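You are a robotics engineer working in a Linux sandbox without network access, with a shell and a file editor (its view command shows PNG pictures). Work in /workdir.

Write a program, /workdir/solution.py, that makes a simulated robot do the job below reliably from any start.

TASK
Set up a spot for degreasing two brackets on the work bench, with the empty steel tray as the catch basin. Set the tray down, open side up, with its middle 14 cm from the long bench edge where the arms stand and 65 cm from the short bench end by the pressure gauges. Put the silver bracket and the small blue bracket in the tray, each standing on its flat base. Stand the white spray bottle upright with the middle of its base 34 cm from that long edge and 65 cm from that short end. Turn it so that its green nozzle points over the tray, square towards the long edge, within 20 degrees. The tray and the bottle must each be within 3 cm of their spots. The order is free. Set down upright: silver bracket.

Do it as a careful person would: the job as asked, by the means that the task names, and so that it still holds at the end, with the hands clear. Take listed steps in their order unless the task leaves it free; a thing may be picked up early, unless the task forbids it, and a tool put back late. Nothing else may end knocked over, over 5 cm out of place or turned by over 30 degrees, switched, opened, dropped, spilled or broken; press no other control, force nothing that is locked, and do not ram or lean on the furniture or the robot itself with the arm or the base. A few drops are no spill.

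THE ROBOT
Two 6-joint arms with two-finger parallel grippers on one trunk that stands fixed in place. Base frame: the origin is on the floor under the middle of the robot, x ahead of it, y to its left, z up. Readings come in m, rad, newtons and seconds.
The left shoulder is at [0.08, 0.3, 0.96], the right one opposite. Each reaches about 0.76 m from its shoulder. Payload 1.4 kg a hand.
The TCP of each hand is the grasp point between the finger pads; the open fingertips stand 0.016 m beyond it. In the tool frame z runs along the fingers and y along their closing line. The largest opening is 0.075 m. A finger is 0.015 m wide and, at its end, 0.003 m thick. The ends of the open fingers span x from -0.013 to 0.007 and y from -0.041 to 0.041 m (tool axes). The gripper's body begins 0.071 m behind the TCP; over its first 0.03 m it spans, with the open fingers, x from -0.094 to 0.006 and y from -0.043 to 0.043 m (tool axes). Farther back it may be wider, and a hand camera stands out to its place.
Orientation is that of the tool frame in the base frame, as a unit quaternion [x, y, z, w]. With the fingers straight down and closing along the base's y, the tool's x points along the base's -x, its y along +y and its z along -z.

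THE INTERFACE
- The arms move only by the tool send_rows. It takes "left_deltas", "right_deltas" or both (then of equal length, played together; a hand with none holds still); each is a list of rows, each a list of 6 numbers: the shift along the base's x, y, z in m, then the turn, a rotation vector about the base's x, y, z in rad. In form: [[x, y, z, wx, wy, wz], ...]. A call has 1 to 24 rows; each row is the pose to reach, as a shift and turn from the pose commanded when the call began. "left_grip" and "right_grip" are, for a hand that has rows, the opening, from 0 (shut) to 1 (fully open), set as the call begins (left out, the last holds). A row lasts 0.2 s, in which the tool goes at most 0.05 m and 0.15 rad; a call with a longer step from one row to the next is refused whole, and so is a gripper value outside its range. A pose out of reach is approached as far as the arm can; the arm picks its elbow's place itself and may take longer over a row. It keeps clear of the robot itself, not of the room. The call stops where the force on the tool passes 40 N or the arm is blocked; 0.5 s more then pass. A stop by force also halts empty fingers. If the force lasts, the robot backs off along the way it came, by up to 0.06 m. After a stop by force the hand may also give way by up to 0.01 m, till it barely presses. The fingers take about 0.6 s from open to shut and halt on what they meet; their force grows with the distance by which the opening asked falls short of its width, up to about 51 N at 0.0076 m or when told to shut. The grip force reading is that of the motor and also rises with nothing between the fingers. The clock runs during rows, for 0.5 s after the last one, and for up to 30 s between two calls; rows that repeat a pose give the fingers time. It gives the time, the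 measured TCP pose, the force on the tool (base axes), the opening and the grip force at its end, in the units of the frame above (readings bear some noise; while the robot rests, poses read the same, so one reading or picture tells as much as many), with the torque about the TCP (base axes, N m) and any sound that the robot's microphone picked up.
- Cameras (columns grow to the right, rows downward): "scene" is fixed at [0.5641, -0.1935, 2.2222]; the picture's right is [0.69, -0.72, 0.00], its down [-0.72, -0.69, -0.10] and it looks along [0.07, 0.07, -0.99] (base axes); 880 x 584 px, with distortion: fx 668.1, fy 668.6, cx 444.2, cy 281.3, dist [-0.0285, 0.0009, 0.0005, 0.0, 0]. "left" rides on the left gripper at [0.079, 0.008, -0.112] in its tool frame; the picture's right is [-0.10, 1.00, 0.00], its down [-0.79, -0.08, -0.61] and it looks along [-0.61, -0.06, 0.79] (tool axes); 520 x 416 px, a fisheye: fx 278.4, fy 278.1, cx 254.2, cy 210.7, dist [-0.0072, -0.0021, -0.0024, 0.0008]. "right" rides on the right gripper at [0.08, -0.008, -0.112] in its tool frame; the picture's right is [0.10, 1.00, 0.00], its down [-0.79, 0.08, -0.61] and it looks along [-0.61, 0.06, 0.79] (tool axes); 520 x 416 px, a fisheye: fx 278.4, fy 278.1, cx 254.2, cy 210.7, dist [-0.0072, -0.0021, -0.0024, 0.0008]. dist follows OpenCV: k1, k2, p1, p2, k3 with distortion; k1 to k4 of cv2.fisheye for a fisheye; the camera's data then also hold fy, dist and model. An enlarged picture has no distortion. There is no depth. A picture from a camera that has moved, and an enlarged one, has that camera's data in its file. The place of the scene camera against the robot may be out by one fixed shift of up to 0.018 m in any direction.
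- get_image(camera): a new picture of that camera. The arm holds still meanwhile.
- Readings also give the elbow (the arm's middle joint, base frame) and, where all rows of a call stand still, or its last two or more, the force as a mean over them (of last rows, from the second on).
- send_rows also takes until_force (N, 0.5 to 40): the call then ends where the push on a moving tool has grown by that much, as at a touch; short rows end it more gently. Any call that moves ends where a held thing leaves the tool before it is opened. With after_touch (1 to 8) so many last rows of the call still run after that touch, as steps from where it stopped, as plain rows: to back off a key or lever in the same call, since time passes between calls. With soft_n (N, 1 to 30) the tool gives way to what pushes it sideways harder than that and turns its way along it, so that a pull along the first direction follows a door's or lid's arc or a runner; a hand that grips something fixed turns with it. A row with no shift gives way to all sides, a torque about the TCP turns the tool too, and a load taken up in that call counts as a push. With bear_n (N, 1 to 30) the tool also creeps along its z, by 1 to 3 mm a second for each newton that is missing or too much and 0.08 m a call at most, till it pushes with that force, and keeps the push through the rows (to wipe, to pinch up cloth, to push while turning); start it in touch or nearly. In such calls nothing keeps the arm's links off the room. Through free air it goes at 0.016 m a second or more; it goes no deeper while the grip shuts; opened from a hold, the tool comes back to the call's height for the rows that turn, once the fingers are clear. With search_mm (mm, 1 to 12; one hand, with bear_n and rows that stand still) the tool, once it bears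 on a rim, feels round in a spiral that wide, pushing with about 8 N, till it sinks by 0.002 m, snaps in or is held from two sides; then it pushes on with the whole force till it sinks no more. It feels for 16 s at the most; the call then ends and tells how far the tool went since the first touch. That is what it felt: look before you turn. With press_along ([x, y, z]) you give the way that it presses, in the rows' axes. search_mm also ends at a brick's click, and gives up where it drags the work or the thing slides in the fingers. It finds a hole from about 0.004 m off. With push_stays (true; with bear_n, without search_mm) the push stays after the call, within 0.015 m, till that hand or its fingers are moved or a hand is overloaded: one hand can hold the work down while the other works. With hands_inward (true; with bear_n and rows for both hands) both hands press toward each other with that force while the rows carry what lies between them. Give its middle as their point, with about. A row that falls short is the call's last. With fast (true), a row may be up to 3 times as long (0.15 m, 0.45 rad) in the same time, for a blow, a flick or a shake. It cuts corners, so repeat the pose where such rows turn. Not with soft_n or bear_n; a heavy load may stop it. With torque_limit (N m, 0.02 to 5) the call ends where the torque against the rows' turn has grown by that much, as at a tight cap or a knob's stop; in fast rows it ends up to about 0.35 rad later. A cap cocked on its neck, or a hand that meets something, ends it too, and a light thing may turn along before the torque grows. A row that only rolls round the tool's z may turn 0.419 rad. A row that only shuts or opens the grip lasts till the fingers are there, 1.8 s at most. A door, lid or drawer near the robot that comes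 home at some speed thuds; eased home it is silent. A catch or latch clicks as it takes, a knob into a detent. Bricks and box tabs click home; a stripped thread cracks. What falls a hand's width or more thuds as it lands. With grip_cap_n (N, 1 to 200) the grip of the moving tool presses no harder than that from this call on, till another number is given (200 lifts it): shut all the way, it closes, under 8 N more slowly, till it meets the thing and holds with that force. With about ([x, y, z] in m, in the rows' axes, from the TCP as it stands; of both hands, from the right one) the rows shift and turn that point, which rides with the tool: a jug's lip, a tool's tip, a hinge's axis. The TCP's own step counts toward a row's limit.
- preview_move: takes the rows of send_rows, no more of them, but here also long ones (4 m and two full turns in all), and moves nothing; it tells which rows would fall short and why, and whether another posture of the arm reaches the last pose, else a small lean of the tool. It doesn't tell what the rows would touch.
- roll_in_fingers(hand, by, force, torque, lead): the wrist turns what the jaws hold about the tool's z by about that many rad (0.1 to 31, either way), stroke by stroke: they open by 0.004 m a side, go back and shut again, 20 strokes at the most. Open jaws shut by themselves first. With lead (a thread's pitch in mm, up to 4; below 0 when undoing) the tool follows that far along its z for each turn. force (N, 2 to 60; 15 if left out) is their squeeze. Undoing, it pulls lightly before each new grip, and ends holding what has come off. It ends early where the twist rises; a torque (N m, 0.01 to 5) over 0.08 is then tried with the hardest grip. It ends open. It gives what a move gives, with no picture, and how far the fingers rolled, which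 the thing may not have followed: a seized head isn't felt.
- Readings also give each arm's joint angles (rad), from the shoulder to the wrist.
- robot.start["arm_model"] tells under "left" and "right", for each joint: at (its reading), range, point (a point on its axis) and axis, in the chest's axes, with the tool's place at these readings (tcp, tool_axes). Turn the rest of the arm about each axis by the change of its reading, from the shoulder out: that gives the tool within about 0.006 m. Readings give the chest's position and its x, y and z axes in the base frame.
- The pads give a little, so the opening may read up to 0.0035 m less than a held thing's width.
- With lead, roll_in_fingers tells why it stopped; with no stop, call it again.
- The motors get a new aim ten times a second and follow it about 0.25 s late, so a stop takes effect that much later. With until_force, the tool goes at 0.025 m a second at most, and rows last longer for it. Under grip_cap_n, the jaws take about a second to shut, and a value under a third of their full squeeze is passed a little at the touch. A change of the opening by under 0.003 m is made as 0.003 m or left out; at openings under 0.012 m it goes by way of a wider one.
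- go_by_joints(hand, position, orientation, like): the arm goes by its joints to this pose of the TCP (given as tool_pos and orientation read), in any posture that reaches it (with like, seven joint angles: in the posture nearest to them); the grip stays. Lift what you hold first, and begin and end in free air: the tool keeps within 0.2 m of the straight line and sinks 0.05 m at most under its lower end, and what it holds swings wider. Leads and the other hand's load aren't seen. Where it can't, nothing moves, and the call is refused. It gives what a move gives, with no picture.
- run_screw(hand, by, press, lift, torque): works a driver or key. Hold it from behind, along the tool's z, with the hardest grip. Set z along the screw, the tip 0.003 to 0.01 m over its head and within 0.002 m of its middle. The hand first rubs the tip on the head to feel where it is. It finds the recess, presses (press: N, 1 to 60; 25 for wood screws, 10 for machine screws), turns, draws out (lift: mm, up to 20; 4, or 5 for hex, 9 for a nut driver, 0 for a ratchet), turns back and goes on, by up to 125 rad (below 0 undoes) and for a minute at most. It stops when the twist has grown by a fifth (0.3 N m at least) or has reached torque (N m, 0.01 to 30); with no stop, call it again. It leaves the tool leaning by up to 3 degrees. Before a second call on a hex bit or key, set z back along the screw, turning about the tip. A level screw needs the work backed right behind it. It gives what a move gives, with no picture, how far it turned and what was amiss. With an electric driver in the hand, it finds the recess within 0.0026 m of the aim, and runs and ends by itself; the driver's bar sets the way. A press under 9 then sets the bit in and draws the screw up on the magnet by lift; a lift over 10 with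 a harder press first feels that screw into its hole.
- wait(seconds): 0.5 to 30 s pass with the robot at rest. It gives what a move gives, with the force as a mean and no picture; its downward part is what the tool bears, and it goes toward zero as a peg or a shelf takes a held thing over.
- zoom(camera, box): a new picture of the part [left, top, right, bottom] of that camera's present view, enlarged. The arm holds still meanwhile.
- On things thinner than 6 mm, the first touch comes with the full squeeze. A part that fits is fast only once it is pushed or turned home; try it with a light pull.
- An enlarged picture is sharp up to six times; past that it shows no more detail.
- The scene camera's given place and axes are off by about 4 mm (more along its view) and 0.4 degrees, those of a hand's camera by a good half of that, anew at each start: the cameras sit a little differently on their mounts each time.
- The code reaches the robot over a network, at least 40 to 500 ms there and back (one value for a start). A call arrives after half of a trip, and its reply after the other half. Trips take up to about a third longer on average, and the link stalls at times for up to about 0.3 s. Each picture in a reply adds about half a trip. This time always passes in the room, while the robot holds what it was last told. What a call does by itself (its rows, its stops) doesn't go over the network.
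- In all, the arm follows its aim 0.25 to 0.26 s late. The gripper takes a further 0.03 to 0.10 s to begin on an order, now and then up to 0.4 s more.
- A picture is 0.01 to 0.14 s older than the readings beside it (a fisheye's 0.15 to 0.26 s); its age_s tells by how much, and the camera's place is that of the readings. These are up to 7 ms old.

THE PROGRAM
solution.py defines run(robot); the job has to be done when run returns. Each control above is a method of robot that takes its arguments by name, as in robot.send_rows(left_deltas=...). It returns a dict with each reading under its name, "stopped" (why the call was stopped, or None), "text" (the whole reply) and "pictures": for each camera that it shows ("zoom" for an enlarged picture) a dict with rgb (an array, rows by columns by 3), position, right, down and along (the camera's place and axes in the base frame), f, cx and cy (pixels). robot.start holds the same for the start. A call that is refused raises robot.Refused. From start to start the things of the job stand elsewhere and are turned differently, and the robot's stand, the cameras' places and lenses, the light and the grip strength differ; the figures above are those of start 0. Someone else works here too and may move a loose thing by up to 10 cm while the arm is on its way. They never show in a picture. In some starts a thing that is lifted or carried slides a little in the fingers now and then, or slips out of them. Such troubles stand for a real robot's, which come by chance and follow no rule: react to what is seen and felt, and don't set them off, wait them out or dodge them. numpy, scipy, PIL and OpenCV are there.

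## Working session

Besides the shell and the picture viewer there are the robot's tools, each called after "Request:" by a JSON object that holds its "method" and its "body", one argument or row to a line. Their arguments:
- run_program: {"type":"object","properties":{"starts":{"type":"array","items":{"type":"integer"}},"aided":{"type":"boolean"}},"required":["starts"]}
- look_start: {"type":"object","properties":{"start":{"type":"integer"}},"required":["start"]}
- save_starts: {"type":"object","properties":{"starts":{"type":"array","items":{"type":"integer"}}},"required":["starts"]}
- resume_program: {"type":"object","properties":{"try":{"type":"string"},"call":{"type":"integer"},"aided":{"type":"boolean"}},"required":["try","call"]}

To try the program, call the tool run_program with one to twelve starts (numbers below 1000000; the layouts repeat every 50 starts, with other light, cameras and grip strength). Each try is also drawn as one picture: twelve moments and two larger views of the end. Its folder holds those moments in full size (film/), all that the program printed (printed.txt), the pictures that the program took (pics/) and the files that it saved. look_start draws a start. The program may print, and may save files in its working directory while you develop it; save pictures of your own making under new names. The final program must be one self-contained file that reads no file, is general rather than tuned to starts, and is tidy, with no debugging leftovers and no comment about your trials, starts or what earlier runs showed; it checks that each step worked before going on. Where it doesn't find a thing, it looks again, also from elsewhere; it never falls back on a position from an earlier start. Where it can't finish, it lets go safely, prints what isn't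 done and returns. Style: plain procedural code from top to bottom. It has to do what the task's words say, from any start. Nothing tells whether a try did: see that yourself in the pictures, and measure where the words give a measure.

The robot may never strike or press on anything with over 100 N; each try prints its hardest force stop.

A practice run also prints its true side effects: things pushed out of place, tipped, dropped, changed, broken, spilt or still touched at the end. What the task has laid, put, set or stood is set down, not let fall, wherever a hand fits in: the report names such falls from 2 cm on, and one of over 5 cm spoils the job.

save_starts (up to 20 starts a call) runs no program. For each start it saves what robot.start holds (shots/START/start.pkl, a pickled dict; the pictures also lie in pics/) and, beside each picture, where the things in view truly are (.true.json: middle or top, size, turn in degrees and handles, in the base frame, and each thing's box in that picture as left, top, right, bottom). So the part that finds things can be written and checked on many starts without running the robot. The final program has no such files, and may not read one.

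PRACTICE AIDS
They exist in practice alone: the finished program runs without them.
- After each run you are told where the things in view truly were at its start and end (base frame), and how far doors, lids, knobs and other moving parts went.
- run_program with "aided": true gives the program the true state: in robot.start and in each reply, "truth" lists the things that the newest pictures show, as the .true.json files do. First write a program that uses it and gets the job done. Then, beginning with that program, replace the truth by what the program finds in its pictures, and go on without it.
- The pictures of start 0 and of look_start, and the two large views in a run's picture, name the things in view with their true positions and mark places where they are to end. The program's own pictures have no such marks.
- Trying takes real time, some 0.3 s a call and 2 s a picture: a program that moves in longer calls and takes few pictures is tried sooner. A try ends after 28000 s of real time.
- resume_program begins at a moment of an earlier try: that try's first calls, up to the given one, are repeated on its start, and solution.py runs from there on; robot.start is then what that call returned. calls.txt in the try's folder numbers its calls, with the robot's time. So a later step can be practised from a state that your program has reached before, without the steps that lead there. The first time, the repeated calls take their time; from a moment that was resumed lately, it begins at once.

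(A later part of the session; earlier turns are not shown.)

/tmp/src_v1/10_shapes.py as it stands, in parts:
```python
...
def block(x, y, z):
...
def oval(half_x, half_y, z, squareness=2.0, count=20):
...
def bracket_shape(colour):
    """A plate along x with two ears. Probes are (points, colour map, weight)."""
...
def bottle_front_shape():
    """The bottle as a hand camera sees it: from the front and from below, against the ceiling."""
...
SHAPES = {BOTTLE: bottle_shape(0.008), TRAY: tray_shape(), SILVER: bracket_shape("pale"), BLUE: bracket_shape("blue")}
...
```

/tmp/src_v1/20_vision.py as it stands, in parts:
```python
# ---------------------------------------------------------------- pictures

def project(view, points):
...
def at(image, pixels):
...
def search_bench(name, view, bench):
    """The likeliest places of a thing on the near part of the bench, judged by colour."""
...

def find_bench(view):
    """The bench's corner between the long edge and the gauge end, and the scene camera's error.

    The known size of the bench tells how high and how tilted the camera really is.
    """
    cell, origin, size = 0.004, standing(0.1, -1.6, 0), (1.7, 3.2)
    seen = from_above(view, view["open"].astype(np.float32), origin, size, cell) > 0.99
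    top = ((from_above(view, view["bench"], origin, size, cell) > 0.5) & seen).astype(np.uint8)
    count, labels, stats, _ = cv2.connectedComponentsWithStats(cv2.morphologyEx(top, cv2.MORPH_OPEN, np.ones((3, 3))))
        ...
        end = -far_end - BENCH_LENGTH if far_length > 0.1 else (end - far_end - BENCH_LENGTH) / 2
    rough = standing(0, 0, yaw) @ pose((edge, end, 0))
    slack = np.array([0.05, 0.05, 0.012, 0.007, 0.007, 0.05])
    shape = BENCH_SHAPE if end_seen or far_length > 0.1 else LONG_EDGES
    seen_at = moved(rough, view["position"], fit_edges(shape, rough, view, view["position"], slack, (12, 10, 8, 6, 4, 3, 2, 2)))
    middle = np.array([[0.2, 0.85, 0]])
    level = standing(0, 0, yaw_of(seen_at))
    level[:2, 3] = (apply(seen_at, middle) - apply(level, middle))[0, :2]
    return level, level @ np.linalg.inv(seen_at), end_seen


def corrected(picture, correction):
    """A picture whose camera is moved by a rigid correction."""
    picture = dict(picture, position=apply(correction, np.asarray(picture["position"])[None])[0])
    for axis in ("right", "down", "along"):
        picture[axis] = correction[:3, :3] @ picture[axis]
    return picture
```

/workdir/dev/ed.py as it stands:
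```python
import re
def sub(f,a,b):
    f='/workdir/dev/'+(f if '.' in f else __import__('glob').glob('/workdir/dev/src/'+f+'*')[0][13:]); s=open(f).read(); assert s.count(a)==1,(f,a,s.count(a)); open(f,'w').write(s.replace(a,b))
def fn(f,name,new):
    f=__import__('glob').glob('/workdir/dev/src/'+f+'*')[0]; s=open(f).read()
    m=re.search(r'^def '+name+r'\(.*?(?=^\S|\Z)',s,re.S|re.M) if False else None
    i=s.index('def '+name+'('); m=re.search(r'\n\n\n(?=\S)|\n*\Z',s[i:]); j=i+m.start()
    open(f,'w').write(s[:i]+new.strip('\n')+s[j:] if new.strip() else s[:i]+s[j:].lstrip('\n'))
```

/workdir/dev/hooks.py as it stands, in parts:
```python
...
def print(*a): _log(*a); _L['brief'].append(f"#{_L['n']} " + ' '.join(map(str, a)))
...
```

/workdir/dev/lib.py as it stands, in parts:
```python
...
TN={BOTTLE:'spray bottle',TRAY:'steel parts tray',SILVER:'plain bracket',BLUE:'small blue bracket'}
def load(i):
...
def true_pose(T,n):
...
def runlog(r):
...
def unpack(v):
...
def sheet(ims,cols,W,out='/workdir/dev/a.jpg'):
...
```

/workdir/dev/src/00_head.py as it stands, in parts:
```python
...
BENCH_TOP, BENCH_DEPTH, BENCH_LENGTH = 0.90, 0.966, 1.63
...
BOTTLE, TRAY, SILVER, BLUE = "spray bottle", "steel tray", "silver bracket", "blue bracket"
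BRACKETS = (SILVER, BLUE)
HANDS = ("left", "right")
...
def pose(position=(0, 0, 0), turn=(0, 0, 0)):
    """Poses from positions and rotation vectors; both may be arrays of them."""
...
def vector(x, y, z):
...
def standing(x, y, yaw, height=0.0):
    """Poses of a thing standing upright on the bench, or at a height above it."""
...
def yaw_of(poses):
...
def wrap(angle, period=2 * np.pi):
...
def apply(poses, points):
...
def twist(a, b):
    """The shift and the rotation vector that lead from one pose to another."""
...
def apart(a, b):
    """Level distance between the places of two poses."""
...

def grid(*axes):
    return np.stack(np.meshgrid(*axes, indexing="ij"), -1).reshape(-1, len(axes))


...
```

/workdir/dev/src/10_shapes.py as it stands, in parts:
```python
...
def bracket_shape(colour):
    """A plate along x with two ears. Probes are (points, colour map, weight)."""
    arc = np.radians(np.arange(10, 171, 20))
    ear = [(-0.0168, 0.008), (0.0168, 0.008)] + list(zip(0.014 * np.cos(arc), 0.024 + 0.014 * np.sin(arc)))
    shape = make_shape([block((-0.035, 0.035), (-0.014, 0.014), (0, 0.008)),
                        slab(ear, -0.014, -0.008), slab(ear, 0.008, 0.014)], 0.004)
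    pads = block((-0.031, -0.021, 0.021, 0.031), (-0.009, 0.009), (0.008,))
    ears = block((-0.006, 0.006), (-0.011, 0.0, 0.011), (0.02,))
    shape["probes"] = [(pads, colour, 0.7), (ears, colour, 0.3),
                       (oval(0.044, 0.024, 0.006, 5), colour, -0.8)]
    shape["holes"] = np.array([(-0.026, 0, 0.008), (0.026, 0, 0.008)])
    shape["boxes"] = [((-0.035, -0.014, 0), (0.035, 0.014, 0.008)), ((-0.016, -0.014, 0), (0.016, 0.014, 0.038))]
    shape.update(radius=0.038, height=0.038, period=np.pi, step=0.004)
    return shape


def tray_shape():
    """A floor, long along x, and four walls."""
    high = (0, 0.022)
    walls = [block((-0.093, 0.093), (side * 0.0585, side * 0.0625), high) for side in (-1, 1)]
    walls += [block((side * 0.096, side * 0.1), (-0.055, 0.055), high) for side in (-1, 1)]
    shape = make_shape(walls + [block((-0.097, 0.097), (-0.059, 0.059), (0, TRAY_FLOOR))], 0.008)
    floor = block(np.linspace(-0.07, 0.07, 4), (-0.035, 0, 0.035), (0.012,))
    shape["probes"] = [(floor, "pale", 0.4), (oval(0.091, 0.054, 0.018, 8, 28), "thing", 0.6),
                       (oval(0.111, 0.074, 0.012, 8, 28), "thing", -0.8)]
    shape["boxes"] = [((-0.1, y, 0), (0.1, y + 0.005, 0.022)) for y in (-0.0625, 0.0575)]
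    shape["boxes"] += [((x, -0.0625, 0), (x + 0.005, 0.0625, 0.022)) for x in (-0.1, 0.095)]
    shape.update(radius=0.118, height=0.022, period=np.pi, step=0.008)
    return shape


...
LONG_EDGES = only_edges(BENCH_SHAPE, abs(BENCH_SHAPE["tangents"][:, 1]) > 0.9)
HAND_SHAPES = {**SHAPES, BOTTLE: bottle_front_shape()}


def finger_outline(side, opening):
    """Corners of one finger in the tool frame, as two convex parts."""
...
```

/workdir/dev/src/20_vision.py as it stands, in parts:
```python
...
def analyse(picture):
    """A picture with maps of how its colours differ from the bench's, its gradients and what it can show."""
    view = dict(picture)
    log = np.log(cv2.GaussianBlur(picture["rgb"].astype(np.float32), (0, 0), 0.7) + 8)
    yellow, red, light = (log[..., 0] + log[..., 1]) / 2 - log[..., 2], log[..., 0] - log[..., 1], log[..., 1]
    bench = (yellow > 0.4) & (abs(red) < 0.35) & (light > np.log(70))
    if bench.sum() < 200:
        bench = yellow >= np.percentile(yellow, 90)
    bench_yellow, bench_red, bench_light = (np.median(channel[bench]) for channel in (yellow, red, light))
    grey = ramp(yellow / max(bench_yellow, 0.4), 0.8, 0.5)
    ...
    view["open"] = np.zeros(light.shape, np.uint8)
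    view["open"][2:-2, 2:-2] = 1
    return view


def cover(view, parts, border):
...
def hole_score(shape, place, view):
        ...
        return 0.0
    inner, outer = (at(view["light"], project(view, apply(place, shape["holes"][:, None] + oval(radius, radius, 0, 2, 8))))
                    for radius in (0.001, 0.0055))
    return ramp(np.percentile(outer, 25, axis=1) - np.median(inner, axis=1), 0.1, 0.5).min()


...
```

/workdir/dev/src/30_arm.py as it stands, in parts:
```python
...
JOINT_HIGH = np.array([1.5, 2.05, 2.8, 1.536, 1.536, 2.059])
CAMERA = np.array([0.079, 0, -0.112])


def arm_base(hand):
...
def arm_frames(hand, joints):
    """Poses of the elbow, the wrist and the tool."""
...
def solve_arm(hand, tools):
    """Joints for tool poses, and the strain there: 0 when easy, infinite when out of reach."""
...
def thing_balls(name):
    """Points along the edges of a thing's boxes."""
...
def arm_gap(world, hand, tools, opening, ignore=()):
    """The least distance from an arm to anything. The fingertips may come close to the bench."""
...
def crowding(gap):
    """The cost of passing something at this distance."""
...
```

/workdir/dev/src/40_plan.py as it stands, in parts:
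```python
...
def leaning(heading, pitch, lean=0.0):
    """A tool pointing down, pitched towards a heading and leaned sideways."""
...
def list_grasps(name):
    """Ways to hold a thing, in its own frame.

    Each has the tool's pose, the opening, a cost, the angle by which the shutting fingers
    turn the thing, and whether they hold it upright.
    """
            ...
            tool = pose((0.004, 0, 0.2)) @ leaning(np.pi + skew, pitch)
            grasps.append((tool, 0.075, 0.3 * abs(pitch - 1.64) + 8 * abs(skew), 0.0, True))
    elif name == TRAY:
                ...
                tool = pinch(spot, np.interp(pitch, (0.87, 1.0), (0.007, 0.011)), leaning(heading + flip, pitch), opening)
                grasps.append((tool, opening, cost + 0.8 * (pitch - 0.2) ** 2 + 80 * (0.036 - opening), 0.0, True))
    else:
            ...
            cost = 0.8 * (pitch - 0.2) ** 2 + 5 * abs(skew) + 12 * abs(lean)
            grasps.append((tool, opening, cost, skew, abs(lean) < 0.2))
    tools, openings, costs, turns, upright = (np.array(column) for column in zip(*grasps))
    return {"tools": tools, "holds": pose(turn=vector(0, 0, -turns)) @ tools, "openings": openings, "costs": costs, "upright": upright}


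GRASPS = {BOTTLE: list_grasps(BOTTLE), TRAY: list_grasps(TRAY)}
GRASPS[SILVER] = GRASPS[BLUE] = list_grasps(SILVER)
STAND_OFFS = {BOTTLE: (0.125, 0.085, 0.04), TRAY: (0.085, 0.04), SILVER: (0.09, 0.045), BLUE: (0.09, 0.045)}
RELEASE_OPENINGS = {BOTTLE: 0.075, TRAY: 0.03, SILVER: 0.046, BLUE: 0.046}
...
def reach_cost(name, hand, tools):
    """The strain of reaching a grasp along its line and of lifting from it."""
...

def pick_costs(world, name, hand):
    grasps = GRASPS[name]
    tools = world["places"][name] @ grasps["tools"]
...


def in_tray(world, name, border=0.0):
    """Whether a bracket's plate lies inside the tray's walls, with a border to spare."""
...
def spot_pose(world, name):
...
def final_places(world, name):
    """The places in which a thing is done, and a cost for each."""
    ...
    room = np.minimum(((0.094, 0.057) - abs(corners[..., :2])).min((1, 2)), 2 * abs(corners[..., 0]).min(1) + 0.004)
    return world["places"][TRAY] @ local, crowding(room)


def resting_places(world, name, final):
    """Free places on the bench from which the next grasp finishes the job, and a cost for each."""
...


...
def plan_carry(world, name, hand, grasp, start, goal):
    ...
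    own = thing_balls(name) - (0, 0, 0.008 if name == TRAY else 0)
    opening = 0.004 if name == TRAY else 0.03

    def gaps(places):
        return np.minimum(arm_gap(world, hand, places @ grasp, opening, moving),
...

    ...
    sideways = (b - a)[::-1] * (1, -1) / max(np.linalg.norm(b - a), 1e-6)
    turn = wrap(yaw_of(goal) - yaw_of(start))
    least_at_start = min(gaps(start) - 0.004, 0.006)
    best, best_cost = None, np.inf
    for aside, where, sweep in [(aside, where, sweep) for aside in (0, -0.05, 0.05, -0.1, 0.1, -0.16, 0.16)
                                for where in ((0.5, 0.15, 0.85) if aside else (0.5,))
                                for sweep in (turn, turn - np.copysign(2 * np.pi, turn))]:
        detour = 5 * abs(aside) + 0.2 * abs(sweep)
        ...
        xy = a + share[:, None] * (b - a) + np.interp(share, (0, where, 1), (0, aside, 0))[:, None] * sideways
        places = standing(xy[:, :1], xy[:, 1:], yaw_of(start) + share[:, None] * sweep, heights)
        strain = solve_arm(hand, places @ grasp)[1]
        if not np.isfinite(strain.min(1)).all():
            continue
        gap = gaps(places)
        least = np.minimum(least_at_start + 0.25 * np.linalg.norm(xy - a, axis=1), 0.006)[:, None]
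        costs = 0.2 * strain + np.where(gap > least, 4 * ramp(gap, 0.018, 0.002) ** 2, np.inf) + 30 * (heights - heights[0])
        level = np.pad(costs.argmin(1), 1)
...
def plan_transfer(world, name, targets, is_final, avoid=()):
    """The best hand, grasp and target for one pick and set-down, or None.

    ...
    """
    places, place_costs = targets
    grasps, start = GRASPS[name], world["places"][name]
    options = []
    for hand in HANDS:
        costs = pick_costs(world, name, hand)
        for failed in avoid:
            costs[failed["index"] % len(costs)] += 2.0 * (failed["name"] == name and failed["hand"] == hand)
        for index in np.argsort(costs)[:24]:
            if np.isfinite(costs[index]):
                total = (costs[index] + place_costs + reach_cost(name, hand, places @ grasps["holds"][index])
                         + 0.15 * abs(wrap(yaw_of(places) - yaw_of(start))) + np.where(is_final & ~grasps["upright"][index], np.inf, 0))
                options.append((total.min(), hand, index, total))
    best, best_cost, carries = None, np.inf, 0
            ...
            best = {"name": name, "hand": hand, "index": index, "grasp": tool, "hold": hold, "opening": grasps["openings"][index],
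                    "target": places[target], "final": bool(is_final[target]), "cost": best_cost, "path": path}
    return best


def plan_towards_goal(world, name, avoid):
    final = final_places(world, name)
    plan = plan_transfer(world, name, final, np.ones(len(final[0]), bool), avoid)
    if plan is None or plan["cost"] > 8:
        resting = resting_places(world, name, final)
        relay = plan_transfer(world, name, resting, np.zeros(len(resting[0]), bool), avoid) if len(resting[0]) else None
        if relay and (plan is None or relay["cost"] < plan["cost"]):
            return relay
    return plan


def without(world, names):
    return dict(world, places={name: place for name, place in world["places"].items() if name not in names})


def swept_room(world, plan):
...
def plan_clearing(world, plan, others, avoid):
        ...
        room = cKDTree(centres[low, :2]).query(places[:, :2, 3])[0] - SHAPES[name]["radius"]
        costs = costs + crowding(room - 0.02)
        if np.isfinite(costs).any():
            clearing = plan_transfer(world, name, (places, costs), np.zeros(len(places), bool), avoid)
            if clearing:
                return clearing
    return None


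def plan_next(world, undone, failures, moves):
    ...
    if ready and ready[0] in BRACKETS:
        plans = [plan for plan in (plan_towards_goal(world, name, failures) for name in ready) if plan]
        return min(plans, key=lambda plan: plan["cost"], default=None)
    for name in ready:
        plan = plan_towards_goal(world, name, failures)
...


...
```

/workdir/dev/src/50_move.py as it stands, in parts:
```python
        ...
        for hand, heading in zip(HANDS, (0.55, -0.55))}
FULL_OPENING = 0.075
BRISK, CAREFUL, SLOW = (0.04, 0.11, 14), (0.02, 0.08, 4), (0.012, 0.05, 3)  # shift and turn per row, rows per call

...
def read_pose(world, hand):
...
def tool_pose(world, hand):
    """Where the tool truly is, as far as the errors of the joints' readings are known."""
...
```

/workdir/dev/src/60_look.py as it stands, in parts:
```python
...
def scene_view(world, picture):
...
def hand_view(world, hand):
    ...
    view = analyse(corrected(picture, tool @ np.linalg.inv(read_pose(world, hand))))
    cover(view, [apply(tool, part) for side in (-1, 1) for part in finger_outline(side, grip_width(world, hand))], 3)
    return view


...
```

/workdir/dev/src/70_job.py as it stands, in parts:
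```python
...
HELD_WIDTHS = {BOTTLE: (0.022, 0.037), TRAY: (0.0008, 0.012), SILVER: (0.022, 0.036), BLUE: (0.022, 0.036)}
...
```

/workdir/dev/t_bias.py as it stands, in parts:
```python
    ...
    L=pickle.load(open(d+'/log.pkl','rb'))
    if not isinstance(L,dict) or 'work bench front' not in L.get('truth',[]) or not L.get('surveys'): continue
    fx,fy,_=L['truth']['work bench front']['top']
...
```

View /workdir/start0/pics/000_scene.png

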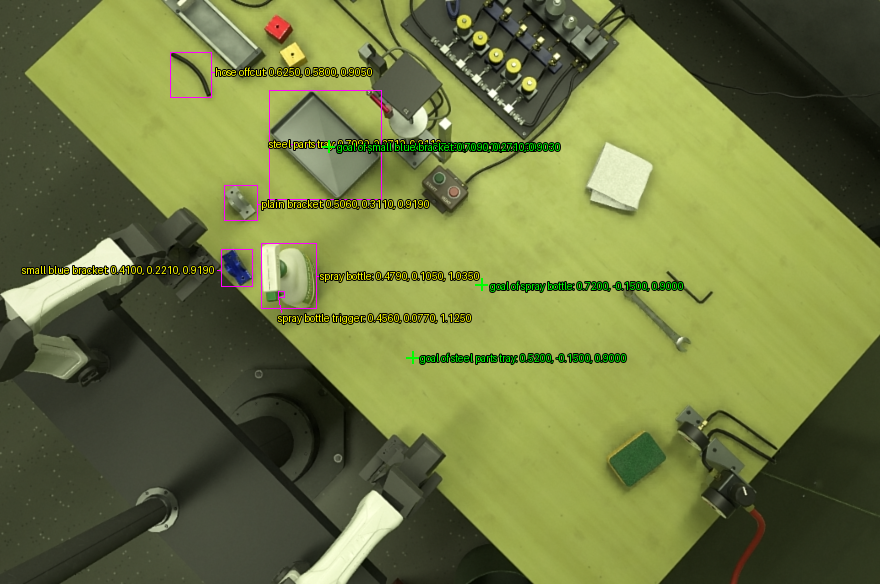

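```bash
cd /workdir/dev; sed -i "s#or not L.get('surveys')#or not L.get('surveys') or 'n' not in L['surveys'][0] or 'end_seen' not in L['surveys'][0]#" t_bias.py; python t_bias.py; python - <<'E'
import json
for i in range(0,40,3):
    d=json.load(open(f'/workdir/shots/{i}/pics/000_scene.true.json'))
    print(i,[(t['name'][5:],t['top'],t['size']) for t in d['things'] if 'bench' in t['name']], [t['centre'] for t in d['things'] if 'hose' in t['name']])
E
```

```text
/009_start0 True [-2.5  7. ] -0.35
/009_start1 False [4.3 8.6] 0.64
009_start20 True [0.9 5.6] -0.02
/009_start5 True [-1.4  4.3] -0.31
/014_start1 False [4.6 8.7] 0.64
014_start10 True [3.6 6.1] 0.83
/014_start2 True [-3.4  4.3] -0.56
/014_start4 True [-0.5  6.5] -0.18
/014_start6 True [-1.8  5.3] -0.14
/014_start7 True [-0.1  7.4] -0.01
/014_start8 True [0.6 2.1] -0.09
/014_start9 True [0.9 7.4] -0.14
[{'name': 'work bench front', 'top': [0.51, -0.08, 0.9], 'size': [1.52, 0.23], 'yaw': -90.0}, {'name': 'work bench', 'top': [0.9, -0.43, 0.9], 'size': [0.54, 0.48], 'yaw': -90.0}]
0 [('bench front', [0.51, 0.02, 0.9], [1.52, 0.23]), ('bench', [0.9, -0.33, 0.9], [0.54, 0.48])] [[0.625, 0.58, 0.905]]
3 [('bench front', [0.46, 0.02, 0.9], [1.52, 0.23]), ('bench', [0.85, -0.33, 0.9], [0.54, 0.48])] [[0.566, 0.58, 0.905]]
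6 [('bench front', [0.46, -0.03, 0.9], [1.52, 0.23]), ('bench', [0.85, -0.38, 0.9], [0.54, 0.48])] [[0.581, 0.53, 0.905]]
9 [('bench front', [0.51, -0.08, 0.9], [1.52, 0.23]), ('bench', [0.9, -0.43, 0.9], [0.54, 0.48])] [[0.644, 0.48, 0.905]]
12 [('bench front', [0.51, -0.03, 0.9], [1.52, 0.23]), ('bench', [0.9, -0.38, 0.9], [0.54, 0.48])] [[0.594, 0.53, 0.905]]
15 [('bench front', [0.46, 0.07, 0.9], [1.52, 0.23]), ('bench', [0.85, -0.28, 0.9], [0.54, 0.48])] [[0.573, 0.63, 0.905]]
18 [('bench front', [0.46, -0.13, 0.9], [1.52, 0.23]), ('bench', [0.85, -0.48, 0.9], [0.54, 0.48])] [[0.586, 0.43, 0.905]]
21 [('bench front', [0.51, -0.08, 0.9], [1.52, 0.23]), ('bench', [0.9, -0.43, 0.9], [0.54, 0.48])] [[0.6, 0.48, 0.905]]
24 [('bench front', [0.46, -0.13, 0.9], [1.52, 0.23]), ('bench', [0.85, -0.48, 0.9], [0.54, 0.48])] [[0.557, 0.43, 0.905]]
27 [('bench front', [0.46, -0.03, 0.9], [1.52, 0.23]), ('bench', [0.85, -0.38, 0.9], [0.54, 0.48])] [[0.575, 0.53, 0.905]]
30 [('bench front', [0.46, -0.03, 0.9], [1.52, 0.23]), ('bench', [0.85, -0.38, 0.9], [0.54, 0.48])] [[0.559, 0.53, 0.905]]
33 [('bench front', [0.51, -0.08, 0.9], [1.52, 0.23]), ('bench', [0.9, -0.43, 0.9], [0.54, 0.48])] [[0.627, 0.48, 0.905]]
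36 [('bench front', [0.61, -0.08, 0.9], [1.52, 0.23]), ('bench', [1.0, -0.43, 0.9], [0.54, 0.48])] [[0.701, 0.48, 0.905]]
39 [('bench front', [0.46, -0.13, 0.9], [1.52, 0.23]), ('bench', [0.85, -0.48, 0.9], [0.54, 0.48])] [[0.546, 0.43, 0.905]]
```

```bash
cd /workdir/dev; cat > t_slip.py <<'E'
from lib import *
for d in sorted(sum((glob.glob(f'/workdir/runs/{int(a):03d}_start*') for a in sys.argv[1:]),[])):
    L=pickle.load(open(d+'/log.pkl','rb')); last={}; out=[]
    for i,(k,kw,r) in enumerate(L['calls']):
        if k!='send_rows' or not r.get('truth'): continue
        h='left' if 'left_deltas' in kw else 'right'; P=read_pose({'reading':r},h); w=r[h+'_gripper_width']
        T={t['name']:t for t in r['truth']}
        for n in SHAPES:
            if TN[n] not in T: continue
            t=T[TN[n]]; rel=np.array(t['centre'])-P[:3,3]; loc=P[:3,:3].T@rel
            o=last.get(n)
            if o and o[0]==i-1 and o[3] and (np.linalg.norm(loc-o[1])>.0055 or abs(t['tilt']-o[2])>6) and kw.get(h+'_grip') is None:
                out.append(f"{n[:4]}#{i+1} d{(P[:3,:3]@(loc-o[1])*1000).round().astype(int)} tilt{o[2]}>{t['tilt']} foot{o[4]}>{t['foot_top_z'][0]} w{w}")
            last[n]=(i,loc,t['tilt'],HELD_WIDTHS[n][0]<w<HELD_WIDTHS[n][1] and np.linalg.norm(rel)<SHAPES[n]['radius']+.03 and r[h+'_gripper_force']>10,t['foot_top_z'][0])
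    print(d[-11:],*out,sep='\n   ')
E
python t_slip.py 9 14
```

```text
/009_start0
   blue#199 d[-1  0  9] tilt0>0 foot0.904>0.904 w0.0278
/009_start1
009_start20
   blue#120 d[ -4  16 -52] tilt1>90 foot0.943>0.904 w0.0
/009_start5
   stee#87 d[4 0 5] tilt2>3 foot0.9>0.902 w0.0026
   blue#190 d[2 2 7] tilt26>24 foot0.9>0.903 w0.0277
   blue#191 d[-3  2 -8] tilt24>25 foot0.903>0.913 w0.0277
   blue#192 d[-2 -3 -7] tilt25>24 foot0.913>0.9 w0.0277
   blue#193 d[ 9  0 26] tilt24>25 foot0.9>0.914 w0.0277
   blue#194 d[-16   8 -60] tilt25>25 foot0.914>0.9 w0.0277
   blue#195 d[ 22 -12  38] tilt25>24 foot0.9>0.9 w0.0277
/014_start1
   blue#196 d[-5 60  2] tilt0>0 foot0.904>0.904 w0.0277
014_start10
   spra#23 d[ 0  5 -1] tilt0>0 foot0.9>0.9 w0.0325
/014_start2
   stee#49 d[-14  31 -73] tilt2>0 foot0.906>0.9 w0.0
/014_start4
   stee#51 d[ 0  5 -2] tilt2>3 foot0.908>0.91 w0.0025
   stee#58 d[-2  4 -9] tilt5>4 foot0.9>0.9 w0.0025
   stee#59 d[ 3 -2  9] tilt4>4 foot0.9>0.9 w0.0025
/014_start6
   blue#125 d[-7 53 33] tilt0>0 foot0.904>0.904 w0.0276
/014_start7
   stee#97 d[ -1  10 -35] tilt3>0 foot0.903>0.9 w0.0
   silv#231 d[  0  -1 -10] tilt0>0 foot0.9>0.9 w0.0277
/014_start8
   blue#125 d[ -1   3 -21] tilt2>0 foot0.917>0.9 w0.0274
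   silv#131 d[-6  0 22] tilt0>0 foot0.904>0.904 w0.0274
/014_start9
   stee#68 d[ 0  3 -6] tilt1>1 foot0.9>0.9 w0.0026
   blue#128 d[3 5 0] tilt2>4 foot0.917>0.901 w0.0275
   silv#195 d[-1  6 -2] tilt2>4 foot0.92>0.912 w0.0278
```

```bash
cd /workdir/dev; cat > t_end.py <<'E'
from lib import *
import re
src=open('src/20_vision.py').read(); i=src.index('def find_bench'); j=src.index('def corrected')
exec(src[i:j].replace("return level, level @ np.linalg.inv(seen_at), end_seen","return level, level @ np.linalg.inv(seen_at), (end_length, far_length)"))
for i in range(40):
    s,T=load(i); w={'reading':s,'misread':dict.fromkeys(HANDS,np.zeros(6)),'correction':np.eye(4)}
    v=scene_view(w,s['pictures']['scene']); b,c,(e,f)=find_bench(v)
    w['correction']=c; v=scene_view(w,s['pictures']['scene'])
    p=search_bench(BLUE,v,b)[0]; err=(p-true_pose(T,BLUE))[:2,3]
    fx,fy,_=T['work bench front']['top']; w['bench']=b
    print(i,f'{e:.2f} {f:.2f}',((spot_pose(w,TRAY)[:2,3]-err-(fx+.01,fy-.17))*1000).round().astype(int),end=' | ' if i%3<2 else '\n')
E
python t_end.py
```

```text
0 0.42 0.17 [-2  5] | 1 0.00 0.30 [4 7] | 2 0.75 0.00 [-2  4]
3 0.41 0.28 [1 4] | 4 0.69 0.28 [0 6] | 5 0.77 0.13 [-1  3]
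6 0.57 0.57 [-1  6] | 7 0.18 0.32 [1 7] | 8 0.86 0.00 [-1  3]
9 0.40 0.01 [0 9] | 10 0.54 0.72 [7 2] | 11 0.78 0.30 [-1  6]
12 0.36 0.30 [0 8] | 13 0.55 0.16 [-1  5] | 14 0.60 0.00 [5 5]
15 0.56 0.67 [-4  6] | 16 0.61 0.73 [0 4] | 17 0.42 0.75 [2 4]
18 0.64 0.30 [-1  6] | 19 0.62 0.00 [1 2] | 20 0.46 0.00 [0 8]
21 0.49 0.18 [-1  8] | 22 0.57 0.06 [0 3] | 23 0.48 0.65 [-1  5]
24 0.40 0.00 [-1  7] | 25 0.14 0.00 [  -1 -122] | 26 0.33 0.18 [0 6]
27 0.53 0.00 [-2  7] | 28 0.51 0.38 [-1  3] | 29 0.49 0.00 [-2  5]
30 0.00 0.05 [  0 -76] | 31 0.00 0.05 [ 1 -6] | 32 0.44 0.05 [-3  2]
33 0.00 0.00 [-1 22] | 34 0.40 0.00 [1 3] | 35 0.52 0.29 [2 5]
36 0.52 0.23 [1 7] | 37 0.31 0.09 [2 5] | 38 0.32 0.64 [1 4]
39 0.52 0.33 [1 8] | 
```

```bash
cd /workdir/dev; python - <<'E'
from lib import *
sheet([load(i)[0]['pictures']['scene']['rgb'][...,::-1].copy() for i in (25,30,31,33)],2,640)
E
```

```text
(no output)
```

View /workdir/dev/a.jpg

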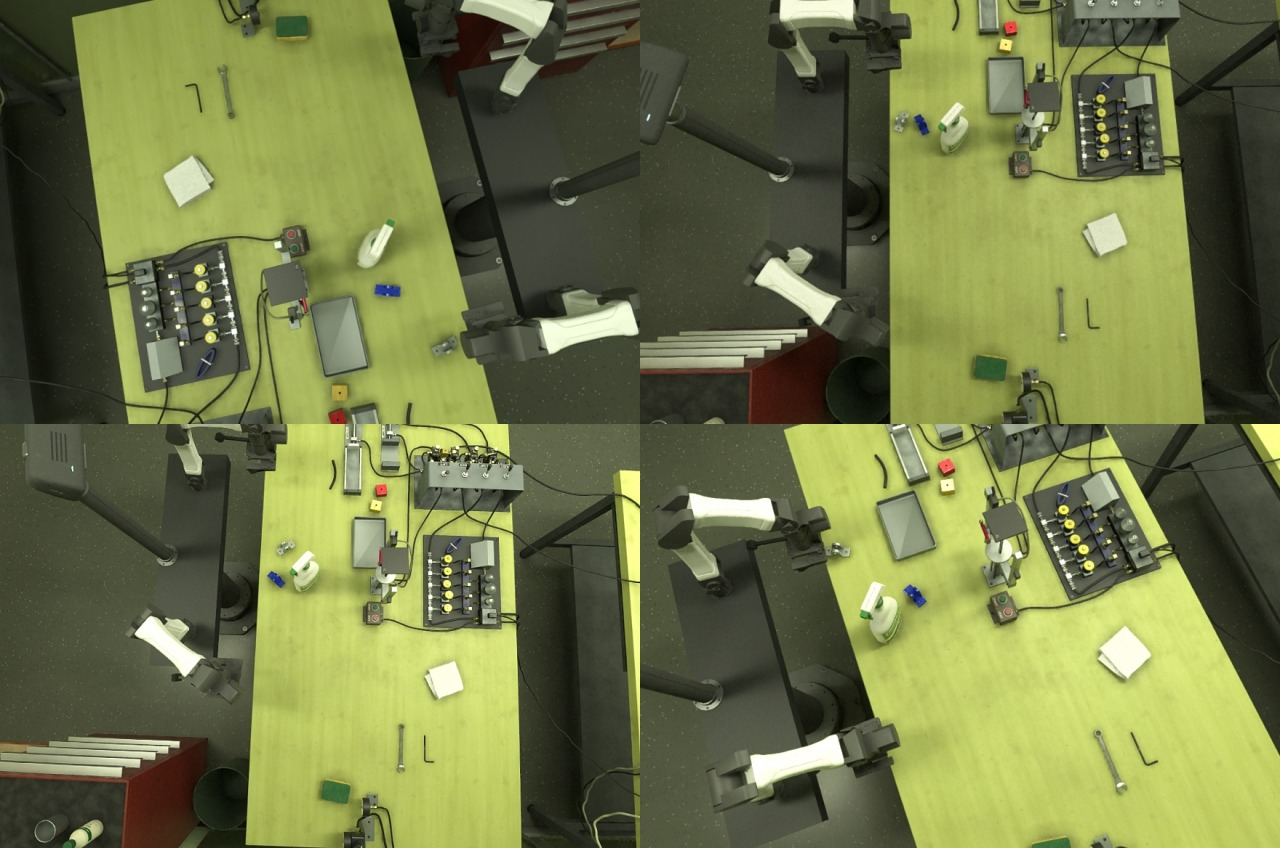

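```bash
cd /workdir/dev; python - <<'E'
from lib import *
L=runlog('9.20')
for i,f in enumerate(L['fits']):
    if f['n']>118 and f['n']<140: print(i,f['n'],f['kind'],f['name'],round(f['q'],2))
print(L['truth'][TN[BLUE]])
f=[f for f in L['fits'] if f['n']>120 and f['name']==BLUE][0]
g=[f for f in L['fits'] if f['n']>120 and f['name']==TRAY][0]
L2=runlog('14.8'); 
sheet([unpack(x['view'])['rgb'][...,::-1].copy() for x in (f,g,L2['fits'][26],L2['fits'][19],L2['fits'][24],L2['fits'][30])],3,440)
E
```

```text
25 126 zoom spray bottle 0.74
26 127 zoom steel tray 0.75
27 128 zoom blue bracket 0.42
28 129 zoom blue bracket 0.41
29 130 zoom silver bracket 0.8
30 133 hand silver bracket 0.75
31 136 hand silver bracket 0.77
{'name': 'small blue bracket', 'centre': [0.49, -0.337, 0.918], 'size': [0.07, 0.028, 0.038], 'yaw': 5.0, 'tilt': 90, 'foot_top_z': [0.904, 0.932]}
```

View /workdir/dev/a.jpg

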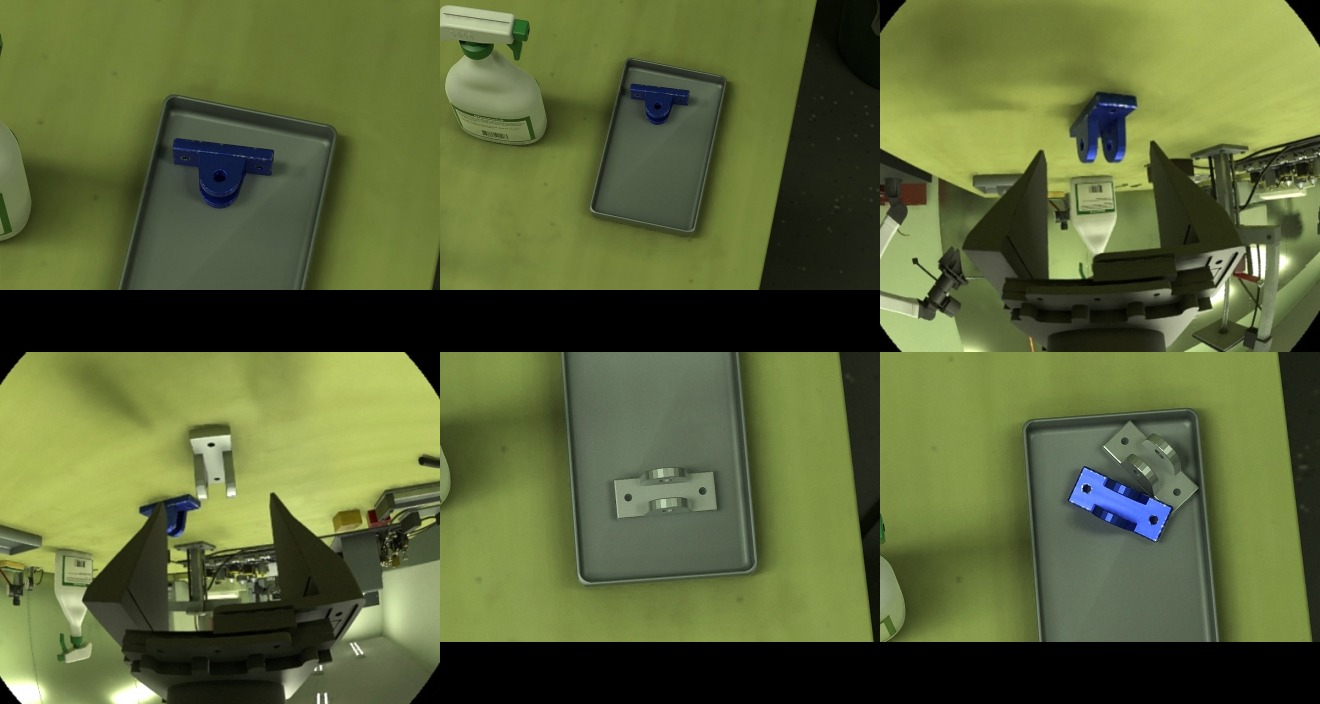

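```bash
cd /workdir/dev; cp -r src src_v1; cat > e1.py <<'E'
from ed import *
# ---- head
sub('00','''def grid(*axes):''','''def is_lying(place):
    return place[2, 2] < 0.6


def grid(*axes):''')
# ---- shapes
sub('10','''    shape["holes"] = np.array([(-0.026, 0, 0.008), (0.026, 0, 0.008)])
''','''    shape["holes"] = [vector((-0.026, 0.026), 0, 0.008)[:, None] + oval(radius, radius, 0, 2, 8) for radius in (0.001, 0.0055)]
''')
sub('10','''def tray_shape():''','''def lying_shape(colour):
    """A bracket that has fallen on its side: its y points up."""
    side = np.vstack([block((-0.031, -0.021, 0.021, 0.031), (0.014,), (0.004,)), block((-0.01, 0.01), (0.014,), (0.012, 0.026))])
    around = np.vstack([block((-0.044, 0.044), (0.007,), (0.004,)), block((-0.028, 0.028), (0.007,), (-0.012, 0.024))])
    holes = [(oval(radius, radius, 0, 2, 8)[:, (0, 2, 1)] + (0, 0.014, 0.024))[None] for radius in (0.001, 0.008)]
    return dict(bracket_shape(colour), probes=[(side, colour, 1.0), (around, colour, -0.8)], holes=holes, period=2 * np.pi)


def tray_shape():''')
sub('10','''HAND_SHAPES = {**SHAPES, BOTTLE: bottle_front_shape()}
''','''HAND_SHAPES = {**SHAPES, BOTTLE: bottle_front_shape()}
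LYING_SHAPES = {SILVER: lying_shape("pale"), BLUE: lying_shape("blue")}
ON_SIDE = pose((0, 0, 0.014), (np.pi / 2, 0, 0))
''')
fn('10','finger_outline','''
def gripper_outline(opening):
    """The fingers and the gripper's body in the tool frame, as convex parts."""
    sections = [(0.016, -0.013, 0.003), (-0.035, -0.04, 0.021), (-0.071, -0.094, 0.037)]
    parts = [block((-0.094, 0.006), (-0.045, 0.045), (-0.1, -0.071))]
    for side in (-1, 1):
        rings = [block((back, 0.007), (side * opening / 2, side * (opening / 2 + thick)), (z,)) for z, back, thick in sections]
        parts += [np.vstack(rings[:2]), np.vstack(rings[1:])]
    return parts
''')
# ---- vision
sub('20','''    inner, outer = (at(view["light"], project(view, apply(place, shape["holes"][:, None] + oval(radius, radius, 0, 2, 8))))
                    for radius in (0.001, 0.0055))
''','''    inner, outer = (at(view["light"], project(view, apply(place, rings))) for rings in shape["holes"])
''')
sub('20','''    view["open"][2:-2, 2:-2] = 1
''','''    view["open"][2:-2, 2:-2] = 1
    if view.get("model") == "fisheye":
        view["open"] &= cv2.circle(np.zeros_like(view["open"]), (int(view["cx"]), int(view["cy"])), int(1.02 * view["f"]), 1, -1)
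''')
# ---- plan
sub('40','''    tools, openings, costs, turns, upright = (np.array(column) for column in zip(*grasps))
    return {"tools": tools, "holds": pose(turn=vector(0, 0, -turns)) @ tools, "openings": openings, "costs": costs, "upright": upright}


GRASPS = {BOTTLE: list_grasps(BOTTLE), TRAY: list_grasps(TRAY)}
GRASPS[SILVER] = GRASPS[BLUE] = list_grasps(SILVER)
''','''    return grasps


def list_lying_grasps():
    """Ways to hold a fallen bracket: by the rim of its upper ear to stand it up, or across to shift it."""
    grasps = []
    for side, slant in grid((-1, 1), np.radians((30, 35, 40, 45, 50, 55, 60))):
        tool = pose((0, 0.011, 0.024)) @ leaning(-side * np.pi / 2, side * slant) @ pose((0.004, 0, -0.008))
        grasps.append((tool, tool, 0.056, 0.0, True))
    middle = np.linalg.inv(ON_SIDE) @ pose((0, -0.019, -0.003))
    return grasps + [(middle @ tool, middle @ hold, FULL_OPENING, cost + 3, False)
                     for tool, hold, opening, cost, _ in list_grasps(SILVER) if opening > 0.06]


def as_table(grasps):
    return dict(zip(("tools", "holds", "openings", "costs", "upright"), map(np.array, zip(*grasps))))


def grasps_of(world, name):
    return LYING_GRASPS if is_lying(world["places"][name]) else GRASPS[name]


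GRASPS = {name: as_table(list_grasps(name)) for name in SHAPES}
LYING_GRASPS = as_table(list_lying_grasps())
''')
sub('40','''    Each has the tool's pose, the opening, a cost, the angle by which the shutting fingers
    turn the thing, and whether they hold it upright.''','''    Each has the tool's pose before and after the shutting fingers have turned the thing,
    the opening, a cost, and whether the thing can be set down upright from it.''')
sub('40','grasps.append((tool, 0.075, 0.3 * abs(pitch - 1.64) + 8 * abs(skew), 0.0, True))','grasps.append((tool, tool, FULL_OPENING, 0.3 * abs(pitch - 1.64) + 8 * abs(skew), True))')
sub('40','grasps.append((tool, opening, cost + 0.8 * (pitch - 0.2) ** 2 + 80 * (0.036 - opening), 0.0, True))','grasps.append((tool, tool, opening, cost + 0.8 * (pitch - 0.2) ** 2 + 80 * (0.036 - opening), True))')
sub('40','grasps.append((tool, opening, cost, skew, abs(lean) < 0.2))','grasps.append((tool, pose(turn=(0, 0, -skew)) @ tool, opening, cost, abs(lean) < 0.2))')
sub('50','FULL_OPENING = 0.075\n','')
sub('30','CAMERA = np.array([0.079, 0, -0.112])\n','CAMERA = np.array([0.079, 0, -0.112])\nFULL_OPENING = 0.075\n')
sub('40','''def pick_costs(world, name, hand):
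    grasps = GRASPS[name]''','''def pick_costs(world, name, hand):
    grasps = grasps_of(world, name)''')
sub('40','grasps, start = GRASPS[name], world["places"][name]','grasps, start = grasps_of(world, name), world["places"][name]')
sub('40','''    return world["places"][TRAY] @ local, crowding(room)
''','''    places = world["places"][TRAY] @ local
    costs = crowding(room) + 25 * abs(abs(along) - 0.046)
    for other in BRACKETS:
        if other != name and other in world["places"] and not in_tray(world, other):
            nearer = apart(places, world["places"][other]) < apart(world["places"][TRAY], world["places"][other])
            costs = costs + 1.5 * nearer
    return places, costs
''')
fn('40','resting_places','''
def bench_places(world, name):
    """A grid of upright places on the near part of the bench that leave the others' spots free."""
    x, y, turn = grid(np.arange(SHAPES[name]["radius"] * 0.7 + 0.03, 0.3, 0.04), np.arange(0.35, 1.35, 0.04), np.arange(12) * np.pi / 6).T
    places = world["bench"] @ pose(vector(x, y, 0), vector(0, 0, turn))
    for other in (BOTTLE, TRAY):
        if other != name:
            places = places[apart(places, spot_pose(world, other)) > SHAPES[name]["radius"] + SHAPES[other]["radius"] + 0.02]
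    return places


def resting_places(world, name, final):
    """Places on the bench from which the next grasp finishes the job, and a cost for each."""
    places, grasps = bench_places(world, name), GRASPS[name]
    onward = np.full(len(places), np.inf)
    plain = np.flatnonzero(grasps["upright"] & (grasps["costs"] < grasps["costs"].min() + (0.5 if name in BRACKETS else 1.6)))
    for hand in HANDS:
        tools = grasps["holds"][plain]
        finish = (reach_cost(name, hand, final[0][:, None] @ tools) + final[1][:, None]).min(0) + grasps["costs"][plain]
        for index in np.argsort(finish)[:12]:
            onward = np.minimum(onward, finish[index] + reach_cost(name, hand, places @ tools[index]))
    return places, 5 + onward + 2 * apart(places, final[0][0]) + 3 * (apart(places, world["places"][name]) < 0.03)


def righting_places(world, name):
    """Places to lay a fallen bracket so that the next grasp can stand it up, and a cost for each."""
    places, tools = bench_places(world, name)[:, None], LYING_GRASPS["tools"][LYING_GRASPS["upright"]]
    onward = [reach_cost(name, hand, places @ tools) + reach_cost(name, hand, places @ ON_SIDE @ tools) for hand in HANDS]
    return places[:, 0] @ ON_SIDE, 10 + np.min(onward, (0, 2)) + 2 * apart(places[:, 0], world["places"][name])
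''')
sub('40','''    turn = wrap(yaw_of(goal) - yaw_of(start))
''','''    turn = wrap(yaw_of(goal) - yaw_of(start))
    tilts = pose(turn=np.linspace(*(twist(standing(0, 0, yaw_of(end)), end)[3:] @ standing(0, 0, yaw_of(end))[:3, :3]
                                    for end in (start, goal)), len(share)))
    tilts[:, 2, 3] = -apply(tilts, thing_balls(name))[..., 2].min(1)
    inward = np.linalg.inv(world["bench"])[0]
''')
sub('40','''        places = standing(xy[:, :1], xy[:, 1:], yaw_of(start) + share[:, None] * sweep, heights)
        strain = solve_arm(hand, places @ grasp)[1]
        if not np.isfinite(strain.min(1)).all():
''','''        places = standing(xy[:, :1], xy[:, 1:], yaw_of(start) + share[:, None] * sweep, heights) @ tilts[:, None]
        strain = solve_arm(hand, places @ grasp)[1]
        if not np.isfinite(strain.min(1)).all() or (places[..., 3] @ inward).min() < min(start[:, 3] @ inward - 0.002, 0.05):
''')
sub('40','''np.inf) + 30 * (heights - heights[0])''','''np.inf) + height_costs''')
sub('40','''    opening = 0.004 if name == TRAY else 0.03
''','''    opening = 0.004 if name == TRAY else 0.03
    height_costs = 30 * (heights - heights[0]) + 6 * (heights > 0.05)
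''')
fn('40','plan_towards_goal','''
def plan_towards_goal(world, name, avoid):
    """A transfer that finishes a thing or, where that is hard, makes it easier."""
    final = final_places(world, name)
    plan = plan_transfer(world, name, final, True, avoid)
    if plan is None or plan["cost"] > 8:
        plan = cheapest([plan, plan_transfer(world, name, resting_places(world, name, final), False, avoid)])
    if is_lying(world["places"][name]) and (plan is None or plan["cost"] > 14):
        plan = cheapest([plan, plan_transfer(world, name, righting_places(world, name), False, avoid)])
    return plan


def cheapest(plans):
    return min(filter(None, plans), key=lambda plan: plan["cost"], default=None)
''')
sub('40','''    places, place_costs = targets
''','''    places, place_costs = (column[np.isfinite(targets[1])] for column in targets)
    if not len(places):
        return None
''')
sub('40','''            if np.isfinite(costs[index]):
                total = (costs[index] + place_costs + reach_cost(name, hand, places @ grasps["holds"][index])
                         + 0.15 * abs(wrap(yaw_of(places) - yaw_of(start))) + np.where(is_final & ~grasps["upright"][index], np.inf, 0))
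''','''            if np.isfinite(costs[index]):
                total = (costs[index] + place_costs + reach_cost(name, hand, places @ grasps["holds"][index])
                         + 0.15 * abs(wrap(yaw_of(places) - yaw_of(start))))
''')
sub('40','''        costs = pick_costs(world, name, hand)
''','''        costs = np.where(grasps["upright"] | (not is_final), pick_costs(world, name, hand), np.inf)
''')
sub('40','"final": bool(is_final[target])','"final": is_final')
sub('40','''        costs = costs + crowding(room - 0.02)
        if np.isfinite(costs).any():
            clearing = plan_transfer(world, name, (places, costs), np.zeros(len(places), bool), avoid)
            if clearing:
                return clearing
''','''        clearing = plan_transfer(world, name, (places, costs + crowding(room - 0.02)), False, avoid)
        if clearing:
            return clearing
''')
sub('40','''        plans = [plan for plan in (plan_towards_goal(world, name, failures) for name in ready) if plan]
        return min(plans, key=lambda plan: plan["cost"], default=None)
''','''        return cheapest([plan_towards_goal(world, name, failures) for name in ready])
''')
open('src/40_plan.py','a').write('''

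def plan_lookouts(world, view, points):
    """Free poses of a hand, high over the bench's edge, in the order of how well its camera shows some points."""
    hand = view["camera"]
    joints = np.random.default_rng(0).uniform((-1.1, -0.6, 0.5, -1.3, -1.1, -1.9), (1.1, 0.9, 2.3, 1.3, 1.1, 1.9), (6000, 6))
    tools = arm_frames(hand, joints)[2]
    inward = tools[..., 3] @ np.linalg.inv(world["bench"])[0]
    tools = tools[(tools[:, 2, 3] > BENCH_TOP + 0.15) & (tools[:, 0, 3] > 0.25) & (inward < 0.12) & (tools[:, 1, 3] * arm_base(hand)[1] > 0)]
    shown = at(view["open"], project(view, apply(tool_pose(world, hand) @ np.linalg.inv(tools), points)))
    rays = apply(tools, CAMERA[None]) - points
    detail = (rays[..., 2] / np.linalg.norm(rays, axis=-1) ** 3) ** 0.25
    best = tools[np.argsort(-(shown * detail).mean(1))[:100]]
    return best[arm_gap(world, hand, best, FULL_OPENING) > 0.04]
''')
E
python e1.py; cat t_plan.py
```

```text
from lib import *
from collections import Counter
def desc(p,w):
    G=p['grasp']; z=G[:3,2]; pitch=np.degrees(np.arctan2(G[2,0],-G[2,2]))*-1
    t=np.linalg.inv(w['bench'])@p['target']
    return f"{p['name'][:5]}:{p['hand'][0].upper()} {'FIN' if p['final'] else 'rel'} c{p['cost']:.1f} p{pitch:.0f} g{GRASPS[p['name']]['costs'][p['index']]:.1f} y{np.degrees(wrap(yaw_of(t)-np.pi/2,np.pi)):.0f} h{(p['path'][:,2,3].max()-.9)*1000:.0f}"
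for i in (map(int,sys.argv[1:]) if sys.argv[1:] else range(40)):
    s,T=load(i); v=analyse(s['pictures']['scene']); b,C,_=find_bench(v); fx,fy,_=T['work bench front']['top']; tb=standing(fx-.13,fy-.815,0)
    v=corrected(v,C); tp=true_pose(T,BLUE); e=search_bench(BLUE,v,b)[0]; sh=pose(np.r_[(tp-e)[:2,3],0]); v=corrected(v,sh)
    w={'bench':tb,'places':{n:true_pose(T,n) for n in SHAPES}}
    for n in SHAPES: cover(v,[apply(w['places'][n],p) for p in SHAPES[n]['parts']],4)
    cover(v,[apply(tb,block((-.1,.12),(0,1.63),(0,)))],0)
    w['clutter']=map_clutter(v,tb); o=[]; t0=time.time(); undone=[BOTTLE,TRAY,SILVER,BLUE]; moves=Counter()
    for k in range(12):
        p=plan_next(w,undone,[],moves)
        if p is None: o.append('NONE'); break
        o.append(desc(p,w)); w['places'][p['name']]=p['target']; moves[p['name']]+=1
        if p['final']: undone.remove(p['name'])
        if not undone: break
    print(i,' | '.join(o),f'{time.time()-t0:.0f}s',flush=True)
```

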